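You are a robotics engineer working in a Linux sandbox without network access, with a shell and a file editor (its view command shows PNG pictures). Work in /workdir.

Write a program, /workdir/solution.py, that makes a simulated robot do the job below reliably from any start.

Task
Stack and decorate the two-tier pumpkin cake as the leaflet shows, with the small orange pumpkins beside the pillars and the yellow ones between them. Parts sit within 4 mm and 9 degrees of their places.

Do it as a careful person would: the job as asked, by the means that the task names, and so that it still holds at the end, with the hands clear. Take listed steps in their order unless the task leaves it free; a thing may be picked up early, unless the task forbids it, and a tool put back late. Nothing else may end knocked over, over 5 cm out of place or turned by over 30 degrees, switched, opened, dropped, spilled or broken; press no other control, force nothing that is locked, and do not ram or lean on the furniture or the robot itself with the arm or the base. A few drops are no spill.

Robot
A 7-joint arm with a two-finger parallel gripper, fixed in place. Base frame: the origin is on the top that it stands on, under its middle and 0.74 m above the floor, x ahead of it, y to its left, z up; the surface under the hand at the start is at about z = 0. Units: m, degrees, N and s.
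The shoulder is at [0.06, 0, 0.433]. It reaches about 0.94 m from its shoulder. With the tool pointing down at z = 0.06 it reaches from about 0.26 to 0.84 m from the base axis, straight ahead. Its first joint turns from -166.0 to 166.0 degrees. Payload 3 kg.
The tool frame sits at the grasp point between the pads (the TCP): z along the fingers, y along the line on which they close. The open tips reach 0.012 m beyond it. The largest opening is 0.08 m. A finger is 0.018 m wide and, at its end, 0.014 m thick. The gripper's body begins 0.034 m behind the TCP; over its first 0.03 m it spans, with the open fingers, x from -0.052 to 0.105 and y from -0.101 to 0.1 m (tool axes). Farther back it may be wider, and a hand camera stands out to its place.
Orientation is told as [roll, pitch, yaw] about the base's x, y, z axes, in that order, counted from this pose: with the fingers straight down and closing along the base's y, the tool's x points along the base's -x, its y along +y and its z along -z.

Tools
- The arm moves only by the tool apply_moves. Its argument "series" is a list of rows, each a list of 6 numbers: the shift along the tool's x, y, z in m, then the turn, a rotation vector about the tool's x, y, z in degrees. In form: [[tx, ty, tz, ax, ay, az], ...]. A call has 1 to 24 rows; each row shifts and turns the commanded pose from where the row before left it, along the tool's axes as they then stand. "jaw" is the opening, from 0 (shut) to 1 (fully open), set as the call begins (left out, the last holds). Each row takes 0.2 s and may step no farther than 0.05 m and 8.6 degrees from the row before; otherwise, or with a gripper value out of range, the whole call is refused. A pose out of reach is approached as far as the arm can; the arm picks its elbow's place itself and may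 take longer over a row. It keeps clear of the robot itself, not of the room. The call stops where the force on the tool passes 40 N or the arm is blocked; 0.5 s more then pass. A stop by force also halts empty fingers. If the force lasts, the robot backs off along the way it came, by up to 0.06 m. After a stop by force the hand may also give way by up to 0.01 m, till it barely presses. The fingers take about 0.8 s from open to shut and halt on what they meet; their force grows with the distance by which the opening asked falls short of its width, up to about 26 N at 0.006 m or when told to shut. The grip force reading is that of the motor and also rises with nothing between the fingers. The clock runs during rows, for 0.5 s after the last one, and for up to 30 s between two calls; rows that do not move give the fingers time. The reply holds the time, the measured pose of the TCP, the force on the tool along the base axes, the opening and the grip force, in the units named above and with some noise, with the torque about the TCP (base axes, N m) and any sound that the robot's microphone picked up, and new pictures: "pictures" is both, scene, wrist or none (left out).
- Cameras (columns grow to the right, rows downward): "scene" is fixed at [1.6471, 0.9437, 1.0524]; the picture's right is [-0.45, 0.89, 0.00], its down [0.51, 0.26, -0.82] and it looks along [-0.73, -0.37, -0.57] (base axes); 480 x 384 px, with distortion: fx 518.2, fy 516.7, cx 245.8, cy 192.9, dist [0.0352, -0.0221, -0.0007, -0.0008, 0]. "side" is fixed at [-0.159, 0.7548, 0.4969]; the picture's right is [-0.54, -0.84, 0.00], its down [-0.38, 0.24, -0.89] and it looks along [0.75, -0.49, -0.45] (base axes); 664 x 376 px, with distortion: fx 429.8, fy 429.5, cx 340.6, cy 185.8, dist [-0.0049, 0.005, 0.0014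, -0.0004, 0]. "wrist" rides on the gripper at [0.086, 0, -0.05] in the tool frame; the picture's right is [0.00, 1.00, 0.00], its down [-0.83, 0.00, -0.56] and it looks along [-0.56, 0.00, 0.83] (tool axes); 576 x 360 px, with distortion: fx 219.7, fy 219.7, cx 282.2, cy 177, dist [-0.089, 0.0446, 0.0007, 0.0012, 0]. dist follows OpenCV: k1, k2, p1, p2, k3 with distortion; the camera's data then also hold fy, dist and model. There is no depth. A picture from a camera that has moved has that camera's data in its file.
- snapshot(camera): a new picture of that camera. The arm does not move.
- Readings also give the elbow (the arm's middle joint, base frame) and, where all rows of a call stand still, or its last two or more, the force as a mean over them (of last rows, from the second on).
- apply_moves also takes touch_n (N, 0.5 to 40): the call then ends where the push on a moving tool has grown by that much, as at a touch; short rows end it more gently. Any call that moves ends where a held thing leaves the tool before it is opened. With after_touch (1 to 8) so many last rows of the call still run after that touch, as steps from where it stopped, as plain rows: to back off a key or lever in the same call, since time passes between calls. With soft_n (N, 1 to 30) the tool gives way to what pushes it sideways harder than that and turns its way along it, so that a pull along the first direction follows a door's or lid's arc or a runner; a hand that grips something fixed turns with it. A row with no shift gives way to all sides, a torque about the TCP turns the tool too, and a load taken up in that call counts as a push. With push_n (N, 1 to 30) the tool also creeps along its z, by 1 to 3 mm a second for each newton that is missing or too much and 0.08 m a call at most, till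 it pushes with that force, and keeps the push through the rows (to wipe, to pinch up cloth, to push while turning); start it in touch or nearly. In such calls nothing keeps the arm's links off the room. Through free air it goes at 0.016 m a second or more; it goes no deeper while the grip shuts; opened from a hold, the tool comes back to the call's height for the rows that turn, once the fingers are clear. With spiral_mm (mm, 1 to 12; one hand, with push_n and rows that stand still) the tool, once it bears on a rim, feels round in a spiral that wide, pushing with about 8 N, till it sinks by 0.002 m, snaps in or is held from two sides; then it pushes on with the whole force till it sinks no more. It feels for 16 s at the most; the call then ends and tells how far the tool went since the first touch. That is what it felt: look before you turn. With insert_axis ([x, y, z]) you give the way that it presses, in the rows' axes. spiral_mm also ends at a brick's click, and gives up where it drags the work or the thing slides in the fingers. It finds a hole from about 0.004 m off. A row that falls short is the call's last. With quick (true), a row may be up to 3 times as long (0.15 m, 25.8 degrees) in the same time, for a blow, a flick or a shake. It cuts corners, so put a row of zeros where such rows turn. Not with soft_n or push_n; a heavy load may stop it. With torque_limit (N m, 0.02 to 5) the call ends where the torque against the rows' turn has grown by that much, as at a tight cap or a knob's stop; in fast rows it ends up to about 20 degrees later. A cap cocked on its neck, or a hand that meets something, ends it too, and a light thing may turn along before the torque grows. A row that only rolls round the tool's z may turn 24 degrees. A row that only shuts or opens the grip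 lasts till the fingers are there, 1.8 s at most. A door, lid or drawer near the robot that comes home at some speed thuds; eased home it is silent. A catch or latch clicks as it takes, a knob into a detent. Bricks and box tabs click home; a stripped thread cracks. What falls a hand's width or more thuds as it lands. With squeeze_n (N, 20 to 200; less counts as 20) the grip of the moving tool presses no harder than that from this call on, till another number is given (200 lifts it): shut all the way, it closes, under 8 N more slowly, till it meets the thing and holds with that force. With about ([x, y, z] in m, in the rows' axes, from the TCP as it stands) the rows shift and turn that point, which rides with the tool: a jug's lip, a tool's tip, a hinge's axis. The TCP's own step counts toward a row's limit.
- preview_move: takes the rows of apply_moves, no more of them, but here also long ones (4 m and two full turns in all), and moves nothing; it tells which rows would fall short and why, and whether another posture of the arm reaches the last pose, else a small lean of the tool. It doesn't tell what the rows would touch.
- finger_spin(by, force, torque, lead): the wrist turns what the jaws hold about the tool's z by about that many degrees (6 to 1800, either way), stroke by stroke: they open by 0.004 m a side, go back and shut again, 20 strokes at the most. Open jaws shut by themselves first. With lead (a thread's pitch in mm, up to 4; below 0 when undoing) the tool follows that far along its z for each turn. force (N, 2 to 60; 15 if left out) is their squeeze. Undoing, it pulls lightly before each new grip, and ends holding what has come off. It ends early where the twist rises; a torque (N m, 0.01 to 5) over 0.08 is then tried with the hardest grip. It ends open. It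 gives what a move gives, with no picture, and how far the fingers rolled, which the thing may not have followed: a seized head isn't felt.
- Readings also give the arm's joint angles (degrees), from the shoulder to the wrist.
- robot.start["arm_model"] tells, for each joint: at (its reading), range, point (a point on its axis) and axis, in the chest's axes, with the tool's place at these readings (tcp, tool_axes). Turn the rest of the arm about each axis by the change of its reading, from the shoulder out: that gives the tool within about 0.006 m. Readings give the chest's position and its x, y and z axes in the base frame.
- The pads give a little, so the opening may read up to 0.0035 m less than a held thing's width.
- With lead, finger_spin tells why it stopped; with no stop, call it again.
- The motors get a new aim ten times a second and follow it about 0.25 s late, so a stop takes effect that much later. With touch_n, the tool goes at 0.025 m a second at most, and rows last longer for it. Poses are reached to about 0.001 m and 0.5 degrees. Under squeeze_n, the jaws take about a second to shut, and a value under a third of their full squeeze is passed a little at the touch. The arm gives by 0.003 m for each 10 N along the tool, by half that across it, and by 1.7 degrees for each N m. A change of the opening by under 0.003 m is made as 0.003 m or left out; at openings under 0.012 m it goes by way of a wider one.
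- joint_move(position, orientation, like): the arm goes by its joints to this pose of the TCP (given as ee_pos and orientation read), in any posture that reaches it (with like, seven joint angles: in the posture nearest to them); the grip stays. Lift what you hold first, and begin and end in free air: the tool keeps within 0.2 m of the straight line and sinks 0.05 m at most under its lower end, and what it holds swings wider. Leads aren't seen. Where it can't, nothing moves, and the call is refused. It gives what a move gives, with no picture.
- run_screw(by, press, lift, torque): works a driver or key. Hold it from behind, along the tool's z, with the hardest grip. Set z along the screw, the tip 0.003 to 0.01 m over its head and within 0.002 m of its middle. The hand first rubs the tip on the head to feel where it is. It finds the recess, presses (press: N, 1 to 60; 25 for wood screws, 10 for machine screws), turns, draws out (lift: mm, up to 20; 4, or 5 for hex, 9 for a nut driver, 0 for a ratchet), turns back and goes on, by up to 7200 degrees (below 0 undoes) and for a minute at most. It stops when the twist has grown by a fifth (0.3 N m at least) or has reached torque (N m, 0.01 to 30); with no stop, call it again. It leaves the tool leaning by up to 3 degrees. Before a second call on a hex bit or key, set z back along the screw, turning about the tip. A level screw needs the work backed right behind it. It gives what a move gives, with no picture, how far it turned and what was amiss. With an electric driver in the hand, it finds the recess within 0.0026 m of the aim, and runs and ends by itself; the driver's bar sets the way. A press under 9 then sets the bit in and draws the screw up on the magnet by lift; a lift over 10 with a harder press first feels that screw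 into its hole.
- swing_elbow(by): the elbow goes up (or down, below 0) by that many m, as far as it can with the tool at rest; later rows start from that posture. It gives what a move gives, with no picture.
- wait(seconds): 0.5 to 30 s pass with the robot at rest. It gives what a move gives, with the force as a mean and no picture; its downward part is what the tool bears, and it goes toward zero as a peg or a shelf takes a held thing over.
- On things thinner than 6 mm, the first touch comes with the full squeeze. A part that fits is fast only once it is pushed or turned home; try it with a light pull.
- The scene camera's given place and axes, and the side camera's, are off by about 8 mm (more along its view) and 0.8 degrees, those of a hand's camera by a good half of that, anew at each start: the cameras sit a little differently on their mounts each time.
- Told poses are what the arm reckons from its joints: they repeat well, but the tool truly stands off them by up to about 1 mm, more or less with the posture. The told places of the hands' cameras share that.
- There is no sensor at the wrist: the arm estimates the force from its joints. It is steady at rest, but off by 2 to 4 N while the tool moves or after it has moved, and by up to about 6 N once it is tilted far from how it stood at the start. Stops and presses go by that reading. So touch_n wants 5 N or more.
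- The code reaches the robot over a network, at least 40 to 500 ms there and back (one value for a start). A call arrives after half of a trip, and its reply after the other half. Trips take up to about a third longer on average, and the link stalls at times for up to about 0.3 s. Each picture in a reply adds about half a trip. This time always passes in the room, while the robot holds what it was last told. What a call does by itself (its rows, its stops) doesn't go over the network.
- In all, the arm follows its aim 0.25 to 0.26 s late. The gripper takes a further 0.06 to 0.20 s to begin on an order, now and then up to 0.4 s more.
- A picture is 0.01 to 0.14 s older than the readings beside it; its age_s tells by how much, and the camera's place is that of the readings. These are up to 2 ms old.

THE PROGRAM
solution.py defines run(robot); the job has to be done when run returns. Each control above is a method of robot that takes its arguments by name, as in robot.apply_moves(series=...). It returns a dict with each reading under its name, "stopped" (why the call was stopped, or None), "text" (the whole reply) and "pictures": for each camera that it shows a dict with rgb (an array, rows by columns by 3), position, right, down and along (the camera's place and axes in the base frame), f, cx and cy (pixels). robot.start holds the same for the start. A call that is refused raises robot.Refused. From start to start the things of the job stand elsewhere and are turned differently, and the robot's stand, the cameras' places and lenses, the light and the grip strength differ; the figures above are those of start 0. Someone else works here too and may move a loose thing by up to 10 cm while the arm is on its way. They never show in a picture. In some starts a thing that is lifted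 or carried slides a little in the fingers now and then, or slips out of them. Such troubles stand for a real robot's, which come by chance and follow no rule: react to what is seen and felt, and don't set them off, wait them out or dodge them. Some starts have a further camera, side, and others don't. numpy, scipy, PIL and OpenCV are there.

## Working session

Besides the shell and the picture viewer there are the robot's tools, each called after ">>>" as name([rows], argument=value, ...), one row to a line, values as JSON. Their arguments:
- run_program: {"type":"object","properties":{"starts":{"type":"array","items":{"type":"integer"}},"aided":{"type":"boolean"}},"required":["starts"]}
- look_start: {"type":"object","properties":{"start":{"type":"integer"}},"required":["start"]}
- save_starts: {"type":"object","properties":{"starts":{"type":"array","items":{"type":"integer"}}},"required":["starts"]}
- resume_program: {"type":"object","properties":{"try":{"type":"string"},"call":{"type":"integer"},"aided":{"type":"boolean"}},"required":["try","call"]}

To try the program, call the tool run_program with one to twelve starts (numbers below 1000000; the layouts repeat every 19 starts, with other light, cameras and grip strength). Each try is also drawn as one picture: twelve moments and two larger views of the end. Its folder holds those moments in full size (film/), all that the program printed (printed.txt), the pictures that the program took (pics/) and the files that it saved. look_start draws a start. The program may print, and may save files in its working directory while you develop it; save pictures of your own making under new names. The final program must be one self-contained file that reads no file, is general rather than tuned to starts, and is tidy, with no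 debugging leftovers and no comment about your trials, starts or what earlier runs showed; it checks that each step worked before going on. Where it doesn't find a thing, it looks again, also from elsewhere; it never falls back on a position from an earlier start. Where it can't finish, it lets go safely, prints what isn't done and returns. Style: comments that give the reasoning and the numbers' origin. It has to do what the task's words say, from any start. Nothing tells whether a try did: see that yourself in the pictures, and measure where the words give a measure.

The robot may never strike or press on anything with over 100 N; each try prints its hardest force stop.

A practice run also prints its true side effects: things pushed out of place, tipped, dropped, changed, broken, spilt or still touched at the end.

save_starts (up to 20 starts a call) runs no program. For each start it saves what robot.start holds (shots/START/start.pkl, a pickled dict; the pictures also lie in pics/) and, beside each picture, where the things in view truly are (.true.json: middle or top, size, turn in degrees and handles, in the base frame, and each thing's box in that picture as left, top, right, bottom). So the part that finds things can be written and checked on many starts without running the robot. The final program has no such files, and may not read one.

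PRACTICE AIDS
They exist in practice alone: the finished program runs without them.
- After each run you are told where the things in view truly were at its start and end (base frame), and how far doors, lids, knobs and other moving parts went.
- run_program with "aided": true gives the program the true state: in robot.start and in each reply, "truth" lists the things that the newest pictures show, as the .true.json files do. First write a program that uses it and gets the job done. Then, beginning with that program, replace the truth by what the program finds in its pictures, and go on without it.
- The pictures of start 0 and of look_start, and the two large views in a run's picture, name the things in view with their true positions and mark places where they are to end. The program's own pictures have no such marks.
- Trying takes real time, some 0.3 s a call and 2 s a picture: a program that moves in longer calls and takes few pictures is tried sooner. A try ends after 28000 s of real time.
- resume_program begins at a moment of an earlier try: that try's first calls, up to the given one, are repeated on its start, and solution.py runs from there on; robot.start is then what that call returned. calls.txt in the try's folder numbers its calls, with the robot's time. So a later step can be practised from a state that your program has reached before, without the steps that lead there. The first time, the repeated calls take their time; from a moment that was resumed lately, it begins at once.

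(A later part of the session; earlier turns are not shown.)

```bash
cd /workdir; cat src/p5_run.py | tail -n +421; cat src/p2_plan.py
```

```text
            fit = fit_tier(view, arm.p + arm.R @ middle, arm.R @ turn @ self.held.axis, squashed=0.13)
            if fit:
                self.held = self.held._replace(middle=arm.R.T @ (fit[0] - arm.p), axis=arm.R.T @ fit[1])
                return self.past_the_hand(picture)
        raise Trouble('the small tier is not seen in the grip')

    def scoop_tier(self):
        """Brings the lower finger under the plate; returns the journey, its first poses and the jaws' order."""
        table, arm = self.table, self.arm
        arm.jaws(FULL_OPENING, squeeze_n=200)
        self.measure_tier()
        # The hand's model is generous at its lower end, which has to come within a hair of the table.
        obstacles = table.obstacles(skip=table.board.middle, floor=-0.01)
        way = self.plan(tier_ways(table.board, table.cake), obstacles, 'the small tier', least=0.0005)
        azimuth = way.note.azimuth
        self.overhang_tier(azimuth)
        # The jaws jerk on by several mm if something soft leaves them short of their order.
        order = arm.order_rounded_down(self.sandwich - JAW_GIVE * SANDWICH_FORCE / self.strength)
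        self.travel(way)
        self.follow(lambda: arm.align(*scoop_poses(table.board.middle, azimuth)[1]))
        fit = fit_tier(self.view(), at_height(table.tier, PEDESTAL_TOP), UP, (SANDWICH - self.sandwich) / TIER_HEIGHT)
        if fit is None:
            raise Trouble('the small tier is not where it was')
        # Sideways the hand lines up with the tier; ahead it is the pedestal that limits it.
        overhang = (table.tier - table.board.middle) @ heading(azimuth)
        poses = scoop_poses(fit[0] - overhang * heading(azimuth), azimuth)
        for pose in poses[2:5]:
            self.go(*pose, step=0.004)
        for pose in poses[5:len(SCOOP) + 1]:
            self.go(*pose, step=0.002, turn=1.0)
        return way.note, poses, order

    def sandwich_force(self):
        """A single reading is off by up to 0.7 N."""
        self.arm.wait(1.5)
        forces = []
        for _ in range(6):
            self.arm.stay()
            forces.append(self.arm.squeeze)
        return np.mean(forces)

    def take_tier(self):
        """The grip is tried in small lifts, while the tier's far edge would still come down on the pedestal."""
        journey, poses, order = self.scoop_tier()
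        self.arm.jaws(order)
        self.held, self.origin = WELL_HELD._replace(offset=journey.offset), Way(0.0, poses[:len(SCOOP) + 1], None)
        self.table.tier = None
        force = self.sandwich_force()
        firm = force > 0.7 * SANDWICH_FORCE
        for pose in poses[len(SCOOP) + 1:]:
            if not firm:
                self.sandwich -= max(0.001, round((SANDWICH_FORCE - force) / SPONGE_STIFFNESS, 3))
                raise Trouble('the small tier sits loosely in the grip')
            self.origin.poses.append(pose)
            self.go(*pose, step=0.003 if pose is not poses[-1] else 0.01, turn=1.5)
            self.sight_held_tier()
            # Farther out than 45 mm the pad is on the cake's rounded edge, and it works its way out.
            firm = self.held.middle[2] < 0.045 and self.held.axis[1] > np.cos(np.radians(4.5))
        return journey

    def return_tier(self):
        """Back onto the pedestal, and out the way that the hand came."""
        arm, poses = self.arm, self.origin.poses
        if apart(arm.p, poses[-1][0]) > 0.02:
            self.carry_tier(poses[-1], max(arm.p[2], poses[-1][0][2]))
        for pose in poses[:len(SCOOP) - 1:-1]:
            arm.move(*pose, step=0.004, turn=1.5)
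        self.held = None
        arm.jaws(TIER_HEIGHT + 0.001)
        back = 0.0035 * unit(at_height(-arm.R[:, 2], 0))    # else the opening finger may land on the pedestal's rim
        self.go(arm.aim[0] + back, arm.aim[1])
        arm.jaws(FULL_OPENING)
        for p, R in poses[len(SCOOP) - 1::-1]:
            self.go(p + back, R, step=0.005, turn=1.5)

    def carry_tier(self, pose, height):
        """In slow rows: a joint move jolts enough to work it loose."""
        for p, R in carry_poses((self.arm.p, self.arm.R), pose, height) + [pose]:
            if self.planner.posture(p, R, self.arm.q) is None:
                raise Trouble('there is no free way for the small tier')
            self.go(p, R, step=0.005, turn=1.7)

    def seat_tier(self, journey):
        """Returns whether the tier is then seen in its place."""
        table, arm = self.table, self.arm
        self.carry_tier(stack_poses(self.held, table.cake, journey.pillar)[0], journey.height)
        # The tier and the pillars' mouths in one picture: the camera's errors are the same for both.
        mouths = sight_marks(self.sight_held_tier(), table.cake, table.filled)
        if len(mouths) < 2:
            raise Trouble('the pillars are not where they were')
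        shift = at_height(np.mean([p - table.hole(place) for place, p in mouths.items()], axis=0), 0)
        cake = table.cake._replace(middle=table.cake.middle + shift)
        poses = stack_poses(self.held, cake, journey.pillar)
        self.follow(lambda: arm.align(*poses[1]))
        for pose in poses[2:len(LOWER)]:
            self.go(*pose, step=0.002)
        self.held = None
        arm.jaws(FULL_OPENING)
        table.stacked.append((TIER_RADIUS, TIER_TOP))
        for pose in poses[len(LOWER):-2]:
            self.go(*pose, step=0.003, turn=1.5)
        self.go(*poses[-2], step=0.01)
        view = self.view()
        self.go(*poses[-1])
        return sits_on_pillars(view, cake)

    def stack_tier(self):
        table, earlier = self.table, []
        if not table.stacked:
            self.locate_cake()
            if self.seat_tier(self.take_tier()):
                return
        points = table.cake.middle + circle(TIER_RADIUS, PILLAR_TOP + TIER_HEIGHT / 2)
        if not any(sits_on_pillars(self.look_at(points, 0.2, (55, 45), earlier), table.cake) for _ in range(3)):
            raise Trouble('the small tier does not sit on its pillars')

    # ---------------------------------------------------------------------------- the whole

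    def put_back(self):
        """Takes the held part back to its holder; one that had fallen is laid down so that it can be taken better."""
        arm, planned = self.arm, self.origin.note
        poses = [(p - R @ (self.held.tip - planned.tip), R) for p, R in self.origin.poses]
        self.travel(self.plan([Way(0.0, poses[-1:], self.origin.balls[-1:])], self.table.obstacles(), 'put it down', -0.01))
        (grasp, R), lifted = poses[2], poses[3][0]
        for shift in NEAR_MISSES:
            self.go(lifted + shift, R, step=0.006)
            arm.move(grasp + shift, R, step=0.002, touch_n=10)
            if arm.p[2] < grasp[2] + 0.006:
                break
        self.held, self.lost_at = None, None if (R @ planned.axis)[2] > 0.9 else arm.p
        arm.jaws(planned.kind.opening)
        for p, R in poses[1::-1]:
            self.go(p + shift, R, step=0.005)

    def get_clear(self, empty_handed):
        if isinstance(self.held, HeldTier):
            self.return_tier()
        self.back_off()
        if self.held and empty_handed:
            self.put_back()

    def attempt(self, step, *arguments):
        """After a trouble everything is looked at anew, as things may have been moved; a lost part is sought first."""
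        for failures in range(self.ATTEMPTS):
            try:
                if failures:
                    self.get_clear(empty_handed=failures % 2 == 0)
                if (failures or not self.table.patches) and self.lost_at is None:
                    self.survey()
                return step(*arguments)
            except Exception as trouble:    # also a refused call, or a picture that upsets a fit
                last = trouble
        raise Trouble(last)

    def give_up(self, trouble):
        try:
            self.get_clear(empty_handed=True)
        except Exception as further:
            print(f'Could not put the held thing back: {further}.')
        left = [place.kind.name for place in PLACES + TOPPINGS if place not in self.table.filled]
        print(f'Stopped: {trouble}. Not done:', ', '.join(left + ['small tier'] * (not self.table.stacked)))

    def run(self):
        self.glance()
        try:
            for place in PLACES:
                self.attempt(self.add_part, place)
            self.attempt(self.stack_tier)
            for place in TOPPINGS:
                self.attempt(self.add_part, place)
        except Trouble as trouble:
            self.give_up(trouble)


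def run(robot):
    Job(robot).run()

# ---------------------------------------------------------------------------- keeping clear

def shell(low, high, radius=0.0, pitch=0.012):
    """Balls (x, y, z, radius) over the faces of a box."""
    ticks = [np.linspace(a, b, int(np.ceil((b - a) / pitch)) + 1) for a, b in zip(low, high)]
    grid = np.stack(np.meshgrid(*ticks), axis=-1).reshape(-1, 3)
    grid = grid[(np.isclose(grid, low) | np.isclose(grid, high)).any(axis=1)]
    return np.c_[grid, np.full(len(grid), radius)]


# The hand in the tool's axes, from the robot's data and its pictures.
HAND = np.vstack([
    shell([-0.012, -0.092, -0.094], [0.012, 0.092, -0.046], 0.010, 0.016),      # body, front
    shell([-0.020, -0.092, -0.094], [0.020, 0.092, -0.070], 0.011, 0.020),      # body, back
    shell([-0.048, -0.016, -0.075], [-0.030, 0.016, -0.039], 0.004, 0.018),     # box opposite the camera
    shell([0.030, -0.004, -0.076], [0.074, 0.004, -0.054], 0.005),              # camera's bracket
    shell([0.076, -0.013, -0.078], [0.104, 0.013, -0.042], 0.004, 0.014),       # camera
    [[0, 0, z, 0.047] for z in (-0.125, -0.15, -0.18, -0.21, -0.245)],          # flange and wrist
    [[-0.035, -0.035, -0.127, 0.026], [-0.05, -0.05, -0.125, 0.026]],           # the wrist's bump
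    [[0, y, -0.112, 0.012] for y in (0.05, 0.07, 0.09)]])                       # cable
FINGER = np.vstack([shell([-0.008, 0.001, -0.006], [0.008, 0.013, 0.011], 0.001, 0.006),
                    shell([-0.0085, 0.009, -0.018], [0.0085, 0.017, -0.012], 0.002, 0.009),
                    shell([-0.0085, 0.012, -0.034], [0.0085, 0.024, -0.025], 0.002, 0.009)])

# The black plate that carries the robot overhangs the table; its post stands at the back left.
STAND = (np.array([-0.022, 0.0475, 0.0845]), np.eye(3), np.array([0.168, 0.1675, 0.0155]))
STAND_POST = (-0.15, 0.17, 0.04, 0.0, 1.0)


def hand_balls(opening):
    finger = FINGER + [0, opening / 2, 0, 0]
    return np.vstack([HAND, finger, finger * [1, -1, 1, 1]])


def posed(balls, p, R):
    return np.c_[balls[:, :3] @ R.T + p, balls[:, 3]]


def forearm_balls(points, axes):
    """The wrist joints, the plate along the forearm's side and the forearm."""
    wrist, along, side = points[4], axes[4], axes[5]
    balls = [(0, 0, 0.055), (0, 0.04, 0.056), (0, 0.078, 0.055), (0.05, 0.09, 0.04), (0.1, 0.08, 0.04),
             (0.15, 0.06, 0.045), (0.19, 0.02, 0.06), (0.24, 0, 0.06), (0.3, 0, 0.06)]
    return np.array([[*(wrist - back * along + out * side), r] for back, out, r in balls]
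                    + [[*(wrist + 0.045 * unit(points[6] - wrist)), 0.055]])


class Obstacles:
    """Upright drums (x, y, radius, bottom, top) and boxes (middle, axes, half sizes) over a floor."""

    def __init__(self, drums=(), boxes=(), floor=0.0):
        self.drums = np.array([STAND_POST, *drums], float)
        self.boxes, self.floor = [STAND, *boxes], floor

    def gap(self, balls):
        x, y, z, r = balls.T[:, :, None]
        cx, cy, radius, bottom, top = self.drums.T
        side, above = np.hypot(x - cx, y - cy) - radius, np.maximum(z - top, bottom - z)
        gaps = [(np.hypot(side.clip(0), above.clip(0)) + np.maximum(side, above).clip(None, 0) - r).min(),
                (z - r).min() - self.floor]
        for middle, axes, half in self.boxes:
            out = np.abs((balls[:, :3] - middle) @ axes) - half
            gaps.append((np.linalg.norm(out.clip(0), axis=1) + out.max(axis=1).clip(None, 0) - r[:, 0]).min())
        return min(gaps)


# One way of doing something: the tool's poses on it and the balls that ride with the tool at each.
Way = namedtuple('Way', 'cost poses balls note q', defaults=(None, None))


class Planner:
    """Chooses among ways by their room to spare, and finds joint paths between them."""

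    AMPLE = 0.012       # more room than this is no better: places are known to a few mm

    def __init__(self, arm):
        self.arm, self.kin = arm, Kinematics(arm.robot.start)

    def sound(self, q):
        """The room behind the robot is unseen, so the elbow stays over the base or ahead of it."""
        return q is not None and self.kin.margin(q) > 4 and q[1] > -10 and abs(q[2]) < 35

    def posture(self, p, R, seed=None):
        for start in self.kin.seeds(p, R) if seed is None else [seed]:
            q = self.kin.inverse(p, R, start)
            if self.sound(q):
                return q
        return None

    def arm_gap(self, q, obstacles):
        return obstacles.gap(forearm_balls(*self.kin.forward(q)[2:]))

    def best(self, ways, obstacles, least=0.001):
        """The cheapest way in reach, with its first posture; None if there is none."""
        ranked = []
        for way in ways:
            gap = self.AMPLE
            for (p, R), balls in zip(way.poses, way.balls):
                gap = min(gap, obstacles.gap(posed(balls, p, R)))
                if gap < least:
                    break
            else:
                ranked.append(way._replace(cost=way.cost + 2 * (1 - gap / self.AMPLE) ** 2))
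        best = None
        for way in sorted(ranked, key=lambda w: w.cost):
            if best and way.cost >= best.cost:
                break
            postures = []
            for p, R in way.poses:
                q = self.posture(p, R, postures[-1] if postures else None)
                if q is None or self.arm_gap(q, obstacles) < least + 0.003:
                    break
                postures.append(q)
            else:
                cramped = max(0.0, 1 - min(map(self.kin.margin, postures)) / 20)
                room = min(self.arm_gap(q, obstacles) for q in postures)
                cost = (way.cost + 0.5 * cramped ** 2 + 2 * max(0.0, 1 - room / (2 * self.AMPLE)) ** 2
                        + np.abs(postures[0] - self.arm.q).max() / 1500 + abs(postures[0][2]) / 150
                        + max(0.0, 20 - min(abs(q[5]) for q in postures)) / 100)
                if not best or cost < best.cost:
                    best = way._replace(cost=cost, q=postures[0])
        return best

    def gap_at(self, q, balls, obstacles):
        p, R, points, axes = self.kin.forward(q)
        return obstacles.gap(np.vstack([posed(balls, p, R), forearm_balls(points, axes)]))

    def leg_is_free(self, qa, qb, balls, obstacles):
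        """Joints move evenly; 20 mm of room is asked for, or nearly as much as the ends have."""
        need = min(0.02, min(self.gap_at(q, balls, obstacles) for q in (qa, qb)) - 0.002)
        steps = np.linspace(qa, qb, int(np.abs(qb - qa).max() / 3) + 6)
        return all(self.gap_at(q, balls, obstacles) >= need for q in steps[1:-1])

    def route(self, p, R, q, balls, obstacles):
        """Stops on the way to a pose: direct if free, else over ever higher points above both ends."""
        arm = self.arm

        def raised(place, tool, posture, z):
            if z < place[2] + 0.01:
                return []
            for out in (0.0, 0.05, 0.1, -0.05):
                via = at_height(place + out * heading(azimuth_of(place)), z)
                lifted = self.posture(via, tool, posture)
                if lifted is not None and self.gap_at(lifted, balls, obstacles) > 0.015:
                    return [(via, tool, lifted)]
            return []

        top = max(arm.p[2], p[2])
        for z in (0.0, top, top + 0.04, top + 0.08, top + 0.13, top + 0.19):
            stops = raised(arm.p, arm.R, arm.q, z) + raised(p, R, q, z) + [(p, R, q)]
            postures = [arm.q] + [stop[2] for stop in stops]
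            if all(self.leg_is_free(a, b, balls, obstacles) for a, b in zip(postures, postures[1:])):
                return stops
        raise Trouble('no free path for the arm')

    def swing(self, p, R, q, splits=2):
        """A joint move that the robot refuses as too wide is made in halves."""
        try:
            return self.arm.swing(p, R, q)
        except self.arm.robot.Refused as refusal:
            if not splits:
                raise Trouble(f'the arm refused a move ({refusal})')
        half = (self.arm.q + q) / 2
        return self.swing(*self.kin.forward(half)[:2], half, splits - 1) or self.swing(p, R, q, splits - 1)

    def travel(self, way, obstacles, balls=None):
        """Goes to the way's first pose; returns why it was stopped, or None."""
        balls = way.balls[0] if balls is None else balls
        for p, R, q in self.route(*way.poses[0], way.q, balls, obstacles):
            stopped = self.swing(p, R, q)
            if stopped:
                return stopped
        return None
```

```bash
cd /workdir; cat src/p4_job.py
```

```text
# ------------------------------------------------------------------- ways of doing each thing

CAMERA = np.array([0.087, 0.0, -0.05])                                      # in the tool's axes
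CAMERA_AXES = np.array([[0, 1, 0], [-0.83, 0, -0.56], [-0.56, 0, 0.83]]).T  # right, down, along
GAZE = 23       # from the fingers to the middle of the picture's part above them

Grip = namedtuple('Grip', 'kind tip axis')  # a held part's lower end and its axis, in the tool's axes


def part_balls(grip):
    kind = grip.kind
    if kind in (PILLAR, STICK):
        stations = [(h, kind.radius) for h in np.linspace(kind.radius, kind.top - kind.foot - kind.radius, 12)]
    else:
        stations = [(0.002, 0.002), (0.01, 0.002), ((kind.holder + kind.top) / 2 - kind.foot, kind.radius)]
    return np.array([[*(grip.tip + h * grip.axis), r] for h, r in stations])


def finger_balls(opening):
    """Each finger with its mount, a little enlarged: what has to be left out of a picture."""
    finger = np.vstack([FINGER, [[x, y, -0.046, 0.003] for x in (-0.009, 0.009) for y in (0.014, 0.03)]])
    finger = finger + [0, opening / 2, 0, 0.0015]
    return [finger, finger * [1, -1, 1, 1]]


def sight_balls(target, camera=CAMERA, first=0.02):
    """Points on the line from `target` to the camera, which must not be hidden."""
    way = camera - target
    lengths = np.arange(first, np.linalg.norm(way), 0.01)
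    return np.c_[target + lengths[:, None] * unit(way), np.zeros(len(lengths))]


def way_out(R):
    """Straight up; backward along the fingers where they lie nearly level under something."""
    return UP if R[2, 2] < -0.8 else -R[:, 2]


class Table:
    """Where the things are, as last seen."""

    def __init__(self):
        self.cake = self.leaflet = None
        self.board = None       # the tier board: its pedestal, and the azimuth of the pillars' end
        self.tier = None        # the small tier's middle while it stands on the pedestal
        self.patches = []       # the two blue boards, as points
        self.waiting = []       # (kind, place) of the parts in their holders
        self.holders = []       # (kind, place) of the emptied holders
        self.filled = set()     # the PLACES that are done
        self.stacked = []       # (radius, top) of the small tier and of what stands on it

    def hole(self, place):
        if place.ring:
            return self.cake.hole(place)
        return at_height(self.cake.middle, self.stacked[(LARGE, STICK).index(place.kind)][1])

    def drums(self):
        """The cake so far."""
        drums = [(*self.cake.middle[:2], CAKE_RADIUS, 0, CAKE_TOP)]
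        drums += [(*self.hole(p)[:2], p.kind.radius, 0, seated_top(p.kind, CAKE_TOP)) for p in self.filled if p.ring]
        if self.stacked:
            drums.append((*self.cake.middle[:2], PLATE_RADIUS, 0, PILLAR_TOP + PLATE_THICKNESS))
        return drums + [(*self.cake.middle[:2], radius, 0, top) for radius, top in self.stacked]

    def top(self, hole):
        """What that hole is in."""
        return Obstacles([drum for drum in self.drums() if drum[4] == hole[2]])

    def obstacles(self, skip=None, sink=None, floor=BOARD_TOP, more=()):
        """`skip`: a spot whose things are left out. `sink`: the height of a top that a part goes into."""
        drums = [*more] + [(*p[:2], kind.radius, 0, kind.top) for kind, p in self.waiting]
        drums += [(*p[:2], 0.012 if kind is PILLAR else 0.009, 0, kind.holder) for kind, p in self.holders]
        if self.board:
            drums.append((*self.board.middle[:2], PEDESTAL_RADIUS, 0, PEDESTAL_TOP))
        if self.tier is not None:
            drums += [(*self.tier[:2], PLATE_RADIUS, 0, PEDESTAL_TOP + PLATE_THICKNESS),
                      (*self.tier[:2], TIER_RADIUS, 0, PEDESTAL_TOP + TIER_HEIGHT)]
        drums = [d for d in drums if skip is None or apart(d, skip) > 0.02]
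        if self.cake:
            drums += [(*d[:4], d[4] - 0.03 * (d[4] == sink)) for d in self.drums()]
        if not self.leaflet:
            return Obstacles(drums, floor=LEAFLET_TOP)
        axes, half = turned('z', self.leaflet.yaw) @ turned('y', LEAFLET_LEAN), np.array([0.03, *LEAFLET_SIZE / 2])
        return Obstacles(drums, [(self.leaflet.middle + axes @ (half * [1, 0, 1]), axes, half)], floor)


def view_ways(points, distance, slants, balls, earlier=(), toward=None):
    """Poses that show the points above the fingers, looking at one of the `slants` from straight down."""
    for (rank, slant), yaw in itertools.product(enumerate(slants), range(0, 360, 15)):
        R = leaning(yaw, slant - GAZE)
        camera = points.mean(axis=0) - distance * leaning(yaw, slant)[:, 2]
        right, down, ahead = ((points - camera) @ R @ CAMERA_AXES).T
        outside = (np.abs(right) > 1.15 * ahead) | (down < -0.75 * ahead) | (down > 0.27 * ahead)
        again = sum(np.linalg.norm(camera - c) < 0.3 * distance for c in earlier)
        astray = 0.0 if toward is None else abs(wrap(yaw - toward)) / 60
        yield Way(3 * outside.mean() + 0.1 * rank + again + astray, [(camera - R @ CAMERA, R)], [balls])


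def taking(kind, tip, axis, R, short, rise, cost):
    """Look from 6 cm back, slide in along the fingers, lift by `rise`, and leave."""
    fingers = R[:, 2]
    grasp = tip + (kind.grip - kind.foot) * axis - short * fingers
    grip = Grip(kind, R.T @ (tip - grasp), R.T @ axis)
    spread, holding = hand_balls(kind.opening), np.vstack([hand_balls(2 * kind.radius), part_balls(grip)])
    sight = sight_balls(grip.tip + (kind.top - kind.foot) * grip.axis + [0, 0, 0.06])
    lifted = grasp + rise * UP
    poses = [grasp - 0.06 * fingers, grasp - 0.025 * fingers, grasp, lifted, lifted + 0.05 * way_out(R)]
    return Way(cost, [(p, R) for p in poses], [np.vstack([spread, sight]), spread, spread, holding, holding], grip)


def pick_ways(kind, spot):
    """Out of its holder."""
    for (rank, lean), yaw in itertools.product(enumerate(kind.leans), range(0, 360, 15 if kind is not STICK else 6)):
        yield taking(kind, at_height(spot, kind.foot), UP, leaning(yaw, lean), kind.short,
                     kind.holder - kind.foot + 0.002, 0.1 * rank)


def lean_of(axis):
    """The hand's lean at which a part with that axis (tool axes) stands upright."""
    return np.degrees(np.arctan2(-axis[0], -axis[2]))


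def fallen_ways(kind, tip, axis):
    """The jaws close across its axis; the less the hand then has to lean at the cake, the better."""
    for end, lean, short in itertools.product((0, 180), range(-45, 46, 5), (0.0, 0.003, 0.006, 0.009)):
        R = leaning(azimuth_of(axis) + end, lean)
        yield taking(kind, tip, axis, R, short, 0.02, abs(lean_of(R.T @ axis) + 15) / 30 + short / 0.004)


def laying_ways(grip, patches):
    """Ways of taking a part, held like this, from the inside of a board; a pumpkin lies on its pick there."""
    kind, spots = grip.kind, np.vstack(patches)
    inside = [spot for spot in spots if (np.linalg.norm(spots - spot, axis=1) < 0.05).sum() > 17]
    tilt = 90 if kind in (PILLAR, STICK) else RESTING_TILTS[0]
    lean = lean_of(grip.axis) - np.sign(lean_of(grip.axis)) * tilt
    short = (grip.tip + (kind.grip - kind.foot) * grip.axis)[2]
    for spot, yaw in itertools.product(inside[::2], range(0, 360, 30)):
        R = leaning(yaw, lean)
        balls = posed(part_balls(grip), np.zeros(3), R)
        grasp = at_height(spot, BOARD_TOP + 0.0015 - (balls[:, 2] - balls[:, 3]).min())
        yield taking(kind, grasp + R @ grip.tip, R @ grip.axis, R, short, 0.01, 0.0)


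def upright(grip, yaw):
    """The tool's axes with which the held part stands upright."""
    R = leaning(yaw, lean_of(grip.axis))
    return Rotation.from_rotvec(np.cross(R @ grip.axis, UP)).as_matrix() @ R


# A hole catches a tip from 2 mm off; a ring of tries that far apart covers 4 mm.
NEAR_MISSES = np.array([np.zeros(3)] + [0.0025 * heading(angle) for angle in (0, 180, 60, 240, 120, 300)])


def sinking(grip, over, R, top):
    """How deep the part is pushed in from the pose `over`. The fit is loose, so it settles the rest by itself.

    The hand stays 2.5 mm off the drum `top`, and the part 3.5 mm off the bottom of its hole.
    """
    return min(grip.kind.sunk - 0.0035, top.gap(posed(hand_balls(grip.kind.opening), over, R)) - 0.0025)


def set_ways(grip, hole, top):
    """Look from a little way out, come over the hole, sink the part by half at least, open."""
    kind = grip.kind
    holding, spread = np.vstack([hand_balls(2 * kind.radius), part_balls(grip)]), hand_balls(kind.opening - 0.004)
    for yaw in range(0, 360, 10):
        R = upright(grip, yaw)
        over = hole - R @ grip.tip
        depth = sinking(grip, over, R, top)
        look = over + 0.008 * UP + (0.03 * UP if kind is PILLAR else -0.05 * R[:, 2])   # the part mustn't hide the hole
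        poses = [look, over + 0.008 * UP, over - depth * UP]
        balls = [np.vstack([holding, sight_balls(R.T @ (hole - look))]), holding, spread]
        if depth > kind.sunk / 2:
            yield Way(1 - depth / kind.sunk, [(p, R) for p in poses], balls, yaw)


# The small tier is wider than the jaws open and its plate is too thin to carry it in a pinch, so it
# is taken as a sandwich: one finger under the plate, the other on the icing. The hand is 0.2 m tall
# this way round and can only get under the plate pitched by 29 degrees; the lower finger then tips
# the tier on its pedestal. Each stage is (distance of the lower pad's heel from the pedestal's axis,
# its height, the hand's pitch). The tip stops 3 mm short of the pedestal, and the last stage is such
# that the tier lies parallel to the fingers when the upper pad arrives, else that pad levers it out.
HEEL = np.array([0.0, -FULL_OPENING / 2, -0.005])
SCOOP = [(0.097, 0.066, 36), (0.077, 0.0505, 34), (0.065, 0.0495, 31), (0.056, 0.0495, 29),
         (0.050, 0.0515, 27.5), (0.0495, 0.058, 22), (0.047, 0.060, 19.5)]
LIFT = [(0.006, 18), (0.012, 17), (0.03, 14), (0.13, 14)]       # (rise, pitch) with the tier in the grip
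# The upper pad only gets wholly onto the icing if the tier overhangs toward the hand. Its pegs
# stand 11 mm off the pedestal, so this much is free.
OVERHANG = 0.008
# The cake pushes back with 0.6 N for each mm under 53 mm and dents from 7 N on; with less than
# 2.5 N the tier's weight levers it out of the grip. This width gives 3 to 4 N.
SANDWICH, SANDWICH_FORCE, SPONGE_STIFFNESS = 0.0475, 3.2, 600.0
JAW_GIVE = 0.006        # how far the jaws stay short of their order at the full squeeze

# The tier in that grip, in the tool's axes: the middle of its underside and its axis, and the
# hand's azimuth from a peg.
HeldTier = namedtuple('HeldTier', 'middle axis offset')
WELL_HELD = HeldTier(np.array([0.0, -TIER_HEIGHT / 2, 0.041]), np.array([0.0, 1.0, 0.0]), 60.0)


def tier_balls(held):
    """The plate's rim, the circle of the pegs' tips and the cake."""
    forward = unit(np.cross([1, 0, 0], held.axis))
    rim = circle(1, 0, 24) @ [np.cross(held.axis, forward), forward, held.axis]
    return np.vstack([np.c_[held.middle + radius * rim + rise * held.axis, np.full(len(rim), ball)]
                      for radius, rise, ball in ((0.064, 0.002, 0.004), (0.042, -0.006, 0.006), (0.03, 0.034, 0.018))])


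def heel_pose(middle, azimuth, reach, height, pitch):
    """The pose of the open hand whose lower pad's heel is `reach` from the axis through `middle`."""
    R = sideways(azimuth, pitch)
    return at_height(middle + reach * heading(azimuth), height) - R @ HEEL, R


def scoop_poses(middle, azimuth):
    """From above, under the plate, and up again."""
    poses = [heel_pose(middle, azimuth, *stage) for stage in SCOOP]
    lifted = [(poses[-1][0] + rise * UP, sideways(azimuth, pitch)) for rise, pitch in LIFT]
    return [(poses[0][0] + 0.1 * UP, poses[0][1])] + poses + lifted


PUSH_OPENING = 0.016


def push_ways(middle, goal):
    """Two finger tips, a little apart so that it doesn't turn, slide the tier by its upper edge.

    The hand leans over the tier, as its far side is out of the upright hand's reach. Where the
    wrist is at its end, the hand may stand askew by less than the angle of friction (19 degrees).
    """
    ahead = unit(at_height(goal - middle, 0))
    for lean, flip, skew in itertools.product((12, 20, 24, 28, 34), (0, 1), (0, 8, -8, 16, -16)):
        facing = azimuth_of(ahead) + skew
        R = leaning(facing + 180 * flip, (2 * flip - 1) * lean)
        flank = 0.0083 * np.sign(R[2, 0]) * R[:, 0]     # half a finger's width, less what the gap swallows
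        end = at_height(goal - TIER_RADIUS * heading(facing), PEDESTAL_TOP + TIER_HEIGHT) + flank
        behind = end - (apart(goal, middle) + 0.009) * ahead
        poses = [behind + 0.05 * UP, behind, end, end - 0.008 * ahead, behind + 0.05 * UP]
        yield Way(lean / 40 + abs(skew) / 20, [(p, R) for p in poses], [HAND] * len(poses))


# The tier comes down tilted, far peg first, as the hand has to pitch by this much to pass the pumpkins.
SEATING_PITCH = 19.5
# (rise, shift toward the hand) of that peg's root over its pillar's mouth; it comes down on its own slant.
LOWER = [(0.06, 0.0), (0.016, -0.004), (0.009, -0.003), (0.003, -0.001)]
# Opened, the lower finger lets the near pegs down into their pillars. Its heel follows the plate's
# arc, so as not to drag it: (shift outward, height, pitch). Then it leaves between plate and pumpkin.
SINK = [(0.001, 0.143, 23.5), (0.0015, 0.136, 27.5), (0.002, 0.129, 30.5), (0.003, 0.1235, 33)]
LEAVE = [(0.06, 0.1235, 27), (0.085, 0.1245, 22), (0.12, 0.137, 22), (0.15, 0.2, 22)]


def stack_poses(held, cake, pillar):
    """`pillar`: the azimuth of the one that takes the far peg."""
    far = wrap(held.offset - 180, 120) + 180
    toward = np.array([np.sin(np.radians(far)), 0, -np.cos(np.radians(far))])
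    peg = held.middle + PILLAR_RING * unit(toward - (toward @ held.axis) * held.axis)
    R, out = sideways(pillar + far, SEATING_PITCH), heading(pillar + far)
    seated = at_height(cake.middle + PILLAR_RING * heading(pillar), PILLAR_TOP) - R @ peg
    poses = [(seated + rise * UP + shift * out, R) for rise, shift in LOWER]
    heel = poses[-1][0] + R @ HEEL
    axis = heel - (heel - cake.middle) @ out * out
    return (poses + [heel_pose(heel, pillar + far, *stage) for stage in SINK]
            + [heel_pose(axis, pillar + far, *stage) for stage in LEAVE])


def carry_poses(first, last, height):
    """Stops between two poses, close enough for straight moves to keep the tier level."""
    start = azimuth_of(-first[1][:, 2])
    turn = wrap(azimuth_of(-last[1][:, 2]) - start)
    return [(at_height(first[0] + share * (last[0] - first[0]), height), sideways(start + share * turn, LIFT[-1][1]))
            for share in np.linspace(0, 1, int(abs(turn) / 25) + 3)]


Journey = namedtuple('Journey', 'azimuth offset pillar height')


def tier_ways(board, cake):
    """The whole journey at once, as the wrist must not flip on it.

    The pegs can't be seen; they lie 60 and 180 degrees from the board's long axis. Midway between
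    two of them the tier tips straight; from nearer to one it tends to roll off sideways.
    """
    spread, holding = hand_balls(FULL_OPENING), np.vstack([hand_balls(SANDWICH), tier_balls(WELL_HELD)])
    upper = HAND[HAND[:, 1] > -0.05]    # at the pillars, the lower end passes the cake alike from all sides
    for side, off in itertools.product((0, 120, 240), (0, -3, 3, -6, 6, -9, 9, -12, 12, -16, 16, -20, 20)):
        azimuth, held = board.yaw + side + off, WELL_HELD._replace(offset=60 + off)
        taking = scoop_poses(board.middle, azimuth)
        for pillar, height in itertools.product(cake.yaw + np.array([0, 120, 240]), (0.24, 0.3)):
            seating = stack_poses(held, cake, pillar)
            carry = carry_poses(taking[-1], seating[0], height)
            balls = ([spread] * (1 + len(SCOOP)) + [holding] * (len(LIFT) + len(carry) + 1)
                     + [upper] * (len(seating) - 1))
            yield Way(abs(off) / 5 + height, taking + carry + seating, balls, Journey(azimuth, held.offset, pillar, height))
```

```bash
cd /workdir; cat src/p3_see.py | head -330
```

```text
# ------------------------------------------------------------------------------------ seeing

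def ramp(x, low, high):
    return np.clip((x - low) / (high - low), 0, 1)


def circle(radius, z, count=12):
    a = np.linspace(0, 2 * np.pi, count, endpoint=False)
    return np.c_[radius * np.cos(a), radius * np.sin(a), np.full(count, z)]


class View:
    """A picture as maps of colour and shade, blank where `hidden` (groups of balls) is in the way.

    Colours are judged by warmth, (R - B) / (R + B), which doesn't change with the light's
    strength: blue boards -0.3, white 0.05, icing 0.15, wood 0.3, sponge 0.5, sugar pumpkins 0.65.
    """

    def __init__(self, picture, mount=np.zeros(6), hidden=()):
        self.told = np.array(picture['position']), np.array([picture[k] for k in ('right', 'down', 'along')]).T
        self.focal, self.centre = np.array([picture['f'], picture['fy']]), np.array([picture['cx'], picture['cy']])
        self.distortion = np.array(picture['dist'], float)
        self.remount(mount)
        rgb = cv2.GaussianBlur(picture['rgb'].astype(np.float32), (0, 0), 0.6) + 2
        for balls in hidden:
            corners = (balls[:, None, :3] + balls[:, None, 3:] * np.vstack([self.axes.T, -self.axes.T])).reshape(-1, 3)
            outline = self.pixels(corners)
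            outline = outline[np.isfinite(outline[:, 0])].astype(np.int32)
            if len(outline):
                cv2.fillConvexPoly(rgb, cv2.convexHull(outline), (np.nan,) * 3)
        red, green, blue = np.moveaxis(rgb, 2, 0)
        grey, warmth = rgb.mean(axis=2), (red - blue) / (red + blue)
        neutral = ramp(warmth, -0.12, -0.04) * ramp(warmth, 0.28, 0.21)
        self.maps = {
            'blue': ramp(warmth, -0.05, -0.15), 'warm': ramp(warmth, 0.02, 0.14),
            'vivid': ramp(warmth, 0.40, 0.50), 'neutral': neutral,
            'pale': neutral * ramp(grey / np.nanpercentile(grey, 85), 0.5, 0.7),
            'red': ramp(green / red, 0.72, 0.60),               # orange 0.5, sponge 0.55, yellow 0.8
            'shade': -np.log(grey) / 0.5,                       # a hole is at least 0.5 darker in the log
            # Linear in the picture's values, so that a blurred edge stays in its place.
            'gloom': -grey, 'sugar': 0.6 * red - blue * 1.4, 'cinnamon': red - blue, 'bluish': blue - red,
            'sponge': red * 0.7 - green, 'R': red, 'G': green, 'B': blue}

    def remount(self, mount):
        """`mount`: how far the camera sits off its told place and axes (rad), in its own axes."""
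        origin, axes = self.told
        self.origin, self.axes = origin + axes @ mount[:3], axes @ Rotation.from_rotvec(mount[3:]).as_matrix()

    def pixels(self, points):
        """Column and row; NaN behind the camera and far outside the lens's field."""
        local = (np.asarray(points) - self.origin) @ self.axes
        depth = np.where(local[..., 2] > 0.4 * np.linalg.norm(local, axis=-1), local[..., 2], np.nan)
        x, y = local[..., 0] / depth, local[..., 1] / depth
        k1, k2, p1, p2, k3 = self.distortion
        rr = x * x + y * y
        k = 1 + rr * (k1 + rr * (k2 + rr * k3))
        return np.stack([x * k + 2 * p1 * x * y + p2 * (rr + 2 * x * x),
                         y * k + p1 * (rr + 2 * y * y) + 2 * p2 * x * y], axis=-1) * self.focal + self.centre

    def read(self, name, pixels):
        pixels = np.nan_to_num(pixels, nan=-9.0)
        return map_coordinates(self.maps[name], [pixels[..., 1], pixels[..., 0]], order=1, cval=np.nan)


# A pattern is a list of terms: the map is to be higher by `enough` on the inner points than on the
# outer ones. A point is (x, y, z) from the thing's foot, and then, for the outlines of round things,
# an offset (level, upward) across the line of sight.
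Term = namedtuple('Term', 'map inner outer enough', defaults=(None, 1.0))


def across(z, radius, count=10):
    """Points on a circle that faces the camera."""
    return np.c_[np.zeros((count, 2)), np.full(count, z), circle(radius, 0, count)[:, :2]]


def along(heights, offsets=(0.0,)):
    """Points on an upright line, or to both sides of it."""
    return np.array([[0, 0, z, s, 0] for z in heights for s in offsets])


def match(view, pattern, poses):
    """How well the pattern fits at each pose (x, y, yaw), from 0 to 1: the product of its terms."""
    scores = np.ones(len(poses))

    def mean(name, points, poses):
        c, s = np.cos(np.radians(poses[:, 2:])), np.sin(np.radians(poses[:, 2:]))
        x, y, z = points[:, :3].T
        world = np.stack([poses[:, :1] + c * x - s * y, poses[:, 1:2] + s * x + c * y, z + 0 * c], axis=-1)
        if points.shape[1] == 5:
            sight = unit(world - view.origin)
            level = unit(np.cross(sight, UP) + 1e-9)
            world = world + points[:, 3:4] * level + points[:, 4:5] * np.cross(level, sight)
        values = view.read(name, view.pixels(world))
        seen = np.isfinite(values).sum(axis=1)
        return np.where(seen >= 0.3 * len(points), np.nansum(values, axis=1) / seen.clip(1), np.nan)

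    for name, inner, outer, enough in pattern:
        alive = np.flatnonzero(scores > 0.05)
        for some in np.array_split(alive, len(alive) // 4000 + 1):
            contrast = mean(name, inner, poses[some]) - (0 if outer is None else mean(name, outer, poses[some]))
            scores[some] *= np.tanh(1.5 * np.nan_to_num(contrast).clip(0) / enough) / np.tanh(1.5)
    return scores


def grid(middle, reach, step, yaws=(0.0,)):
    ticks = np.arange(-round(reach / step), round(reach / step) + 1) * step
    return np.stack(np.meshgrid(middle[0] + ticks, middle[1] + ticks, yaws), axis=-1).reshape(-1, 3)


def search(view, pattern, poses, step, turn=0.0, least=0.25, spacing=0.03, count=1):
    """The best poses that lie `spacing` apart, each refined; a list of (place, yaw, score)."""
    scores, found = match(view, pattern, poses), []
    while len(found) < count and len(scores) and scores.max() > 0.6 * least:
        pose = poses[scores.argmax()]
        scores[np.hypot(*(poses[:, :2] - pose[:2]).T) < spacing] = 0
        for fraction in (0.5, 0.25):
            near = grid(pose, 2 * fraction * step, fraction * step, pose[2] + np.unique(turn * fraction * np.arange(-2, 3)))
            fits = match(view, pattern, near)
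            pose = near[fits > 0.98 * fits.max() - 1e-9].mean(axis=0)
        if fits.max() > least:
            found.append((at_height(pose, 0), pose[2], fits.max()))
    return sorted(found, key=lambda f: -f[2])


def steepness(view, name, pixels, normals, span):
    """Quarter-pixel steps across each edge, and how steeply the map falls there.

    With no map named, any change of colour counts.
    """
    steps = np.arange(-span - 1.5, span + 1.6, 0.25)
    falls = [-gaussian_filter1d(view.read(name, pixels[:, None] + steps[:, None] * normals[:, None]), 2, order=1)
             for name in ([name] if name else 'RGB')]
    return steps[6:-6], (falls[0] if name else np.linalg.norm(falls, axis=0) / 3 ** 0.5)[:, 6:-6]


def fit_edges(view, name, outline, spreads, span):
    """Moves a model till its edges lie where the map falls most steeply outward.

    outline(x) gives pixels and outward normals for the offsets x, whose likely sizes are `spreads`.
    Returns x and the share of the edge points that found their edge, or (None, 0).
    """
    spreads = np.array(spreads)
    x = np.zeros(len(spreads))
    for span in (span, min(span, 3.0), 2.0):
        pixels, normals = outline(x)
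        steps, falls = steepness(view, name, pixels, normals, span)
        seen = np.isfinite(falls).all(axis=1)
        if seen.sum() < 0.4 * len(seen):
            return None, 0.0
        falls = falls[seen]
        peaks = falls.max(axis=1)
        top = (falls - 0.7 * peaks[:, None]).clip(0) * (np.abs(steps - steps[falls.argmax(axis=1), None]) < 2)
        offsets = top @ steps / (top.sum(axis=1) + 1e-9)
        clear = peaks > max(0.6, 0.2 * np.median(peaks))        # 0.6 a quarter pixel is twice the grain
        slopes = np.stack([((outline(x + 0.1 * s)[0] - pixels) * normals).sum(axis=1)[seen] / 0.1
                           for s in np.diag(spreads)], axis=1)
        change, tolerance = np.zeros(len(x)), span
        for _ in range(8):
            weights = clear / (1 + ((offsets - slopes @ change) / tolerance) ** 2) ** 2 / 0.5 ** 2
            change = np.linalg.solve(slopes.T * weights @ slopes + np.eye(len(x)),
                                     slopes.T * weights @ offsets - x / spreads)
            tolerance = max(1.0, 0.7 * tolerance)
        x = x + change * spreads
    return x, np.mean(clear & (np.abs(offsets - slopes @ change) < 1.2))


def edge_normals(pixels, beside, beyond):
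    """Outward normals, given a second pixel on each edge and one outside it."""
    normals = unit((beside - pixels) @ [[0, 1], [-1, 0]])
    return normals * np.sign((normals * (beyond - pixels)).sum(axis=1, keepdims=True))


COMPASS = circle(1, 0, 28)[:, :2]


def fit_body(view, name, cloud, moves, spread):
    """The outline of a convex body, which may be off by `spread` along each of the vectors `moves`.

    Returns the shift, or None if the picture doesn't show that outline there in about its size.
    """
    pixels = view.pixels(cloud)
    if not np.isfinite(pixels).all():
        return None
    extremes = cloud[(pixels @ COMPASS.T).argmax(axis=0)]
    size = np.ptp(pixels, axis=0).min() / 2
    scale = view.focal[0] / np.linalg.norm(cloud.mean(axis=0) - view.origin)
    x, share = fit_edges(view, name, lambda x: (view.pixels(extremes + x[1:] @ moves) + x[0] * COMPASS, COMPASS),
                         [1.0] + [spread] * len(moves), np.clip(spread * scale, 2.0, max(2.5, size)))
    return x[1:] @ moves if share > 0.65 and abs(x[0]) < 0.8 + 0.15 * size else None


LEVEL = np.eye(3)[:2]


def fit_hole(view, middle, radius, spread=0.002):
    """A dark round hole near `middle`, at that height."""
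    shift = fit_body(view, 'gloom', middle + circle(radius, 0, 72), LEVEL, spread)
    return None if shift is None else middle + shift


def find_hole(view, middle, radius, reach):
    pattern = [Term('shade', circle(0.4 * radius, middle[2], 5), circle(radius + 0.0018, middle[2]))]
    for place, _, _ in search(view, pattern, grid(middle, reach, radius / 2), radius / 2, least=0.55):
        return fit_hole(view, at_height(place, middle[2]), radius)
    return None


# ------------------------------------------------------------------------- finding the things

def belly(kind):
    """The height of a pumpkin's middle in its holder, and half its height without the stem."""
    top = kind.top - (0.004 if kind is not LARGE else 0.0)
    return (kind.holder + top) / 2, (top - kind.holder) / 2


def part_cloud(kind):
    """What gives a part's outline, as it stands in its holder, and the map that shows it."""
    if kind is PILLAR:
        return 'gloom', circle(PILLAR_MOUTH, kind.top, 72)
    if kind is STICK:
        return 'cinnamon', np.vstack([circle(kind.radius, z, 48) for z in (kind.holder, kind.top)])
    middle, half = belly(kind)
    return 'sugar', np.vstack([circle(kind.radius * np.cos(a), middle + half * np.sin(a), 48)
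                               for a in np.linspace(-1.5, 1.5, 25)])


def part_pattern(kind):
    if kind is PILLAR:
        shaft = np.linspace(0.05, 0.11, 4)
        return [Term('shade', circle(0.002, kind.top, 4), circle(0.0065, kind.top, 8)),
                Term('neutral', along(shaft), along(shaft, (-0.012, 0.012))),
                Term('blue', circle(0.016, kind.holder - 0.008, 8), None, 0.6)]
    if kind is STICK:
        return [Term('warm', along((0.038, 0.044, 0.05), (-0.001, 0.001)), across(0.044, 0.011)),
                Term('blue', along((0.035, 0.045), (-0.008, 0.008)))]
    middle = belly(kind)[0]
    return [Term('vivid', across(middle, 0.65 * kind.radius), across(middle, 1.3 * kind.radius))]


def pumpkin_pattern(kind, z, quarters=1):
    """On any ground; `z` is the height of its middle. Judged by quarters, it must stand out all round."""
    inner, outer = (np.split(across(z, share * kind.radius, 12), quarters) for share in (0.7, 1.3))
    return [Term('vivid', across(z, 0.65 * kind.radius))] + [Term('sugar', *pair, 40.0) for pair in zip(inner, outer)]


def pumpkin_kind(view, shape, middle):
    """Tells the small ones apart by their colour; other kinds stay as they are."""
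    if shape not in (ORANGE, YELLOW):
        return shape
    return ORANGE if np.nanmedian(view.read('red', view.pixels(middle + circle(0.008, 0.005)))) > 0.5 else YELLOW


def find_parts(view, kind, poses, count):
    """Parts of that shape in their holders; a list of (kind, place)."""
    name, cloud = part_cloud(kind)
    found = []
    for place, _, _ in search(view, part_pattern(kind), poses, 0.003, least=0.75, spacing=0.02, count=count + 2):
        shift = fit_body(view, name, cloud + place, LEVEL, 0.003)
        if shift is not None and all(apart(place + shift, other) > 0.015 for _, other in found):
            found.append((pumpkin_kind(view, kind, at_height(place + shift, belly(kind)[0])), place + shift))
    return found[:count]


def part_pieces(kind):
    """The part's convex pieces as (radius, height over its lower end) of circles, measured in pictures.

    The body comes first, then the mouth, end face, hole or stem, then a pumpkin's pick.
    """
    length = kind.top - kind.foot
    if kind is PILLAR:
        return [[(0.0068, 0.0), (0.0078, 0.003), (0.0078, length)], [(PILLAR_MOUTH, length)]]
    if kind is STICK:
        return [[(0.0032, 0.0), (0.003, length)], [(0.003, length)]]
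    middle, half = belly(kind)
    body = [((kind.radius + 0.0003) * (1 - abs(s) ** 2.2) ** (1 / 2.2), middle - kind.foot + half * s)
            for s in np.sin(np.linspace(-1.5, 1.5, 19))]
    crown = [(0.004, length - 0.001)] if kind is LARGE else [(0.002, length - 0.004), (0.0015, length)]
    return [body, crown, [(0.001, 0.0), (0.002, 0.002), (0.002, kind.sunk)]]


def part_edges(view, kind, tip, frame):
    """Points on the visible outlines of the pieces, and their normals in the picture."""
    points, normals, body = [], [], None
    for piece in part_pieces(kind):
        cloud = tip + np.vstack([circle(radius, height, 36) for radius, height in piece]) @ frame
        pixels = view.pixels(cloud).astype(np.float32)
        if not np.isfinite(pixels).all():
            return None
        corners = (pixels @ COMPASS.T).argmax(axis=0)
        edges = list(zip(cloud[corners], COMPASS))
        for a, b in zip(corners, np.roll(corners, -1)):         # long straight sides, a point in 10 pixels
            side = pixels[b] - pixels[a]
            edges += [(point, unit(side[::-1] * [1, -1]))
                      for point in np.linspace(cloud[a], cloud[b], int(np.hypot(*side) / 10) + 1)[1:-1]]
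        in_front = piece[0][1] > kind.sunk and (view.origin - cloud[0]) @ frame[2] > 0
        for point, normal in edges:
            if body is None or in_front or cv2.pointPolygonTest(body, view.pixels(point).tolist(), True) < -1.5:
                points.append(point)
                normals.append(normal)
        body = cv2.convexHull(pixels) if body is None else body
    return np.array(points), np.array(normals)


def part_frame(axis, side):
    across_it = unit(np.cross(side, axis))
    return np.array([across_it, np.cross(axis, across_it), axis])


def clearest(views, kind, guesses, count):
    """Those of the guesses (lower end, axis) whose outlines lie on the most edges."""
    def clarity(view, tip, axis):
        edges = part_edges(view, kind, tip, part_frame(axis, view.axes[:, 0]))
        if not edges:
            return 0.0
        return np.tanh(np.nan_to_num(steepness(view, None, view.pixels(edges[0]), edges[1], 1.0)[1]).max(axis=1) / 2).mean()

    return sorted(guesses, key=lambda guess: -sum(clarity(view, *guess) for view in views))[:count]


PartFit = namedtuple('PartFit', 'tip axis share')


def fit_part(view, kind, guess, side, pivot, spreads):
    """A part in any pose and before any ground, by its outlines; `share` is 0 if they aren't there.

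    The guess (lower end, axis) may be off by two pixels, and by `spreads`: across, toward `side`,
    along its axis, and turned (rad) about the first two at `pivot` over its lower end.
    """
```

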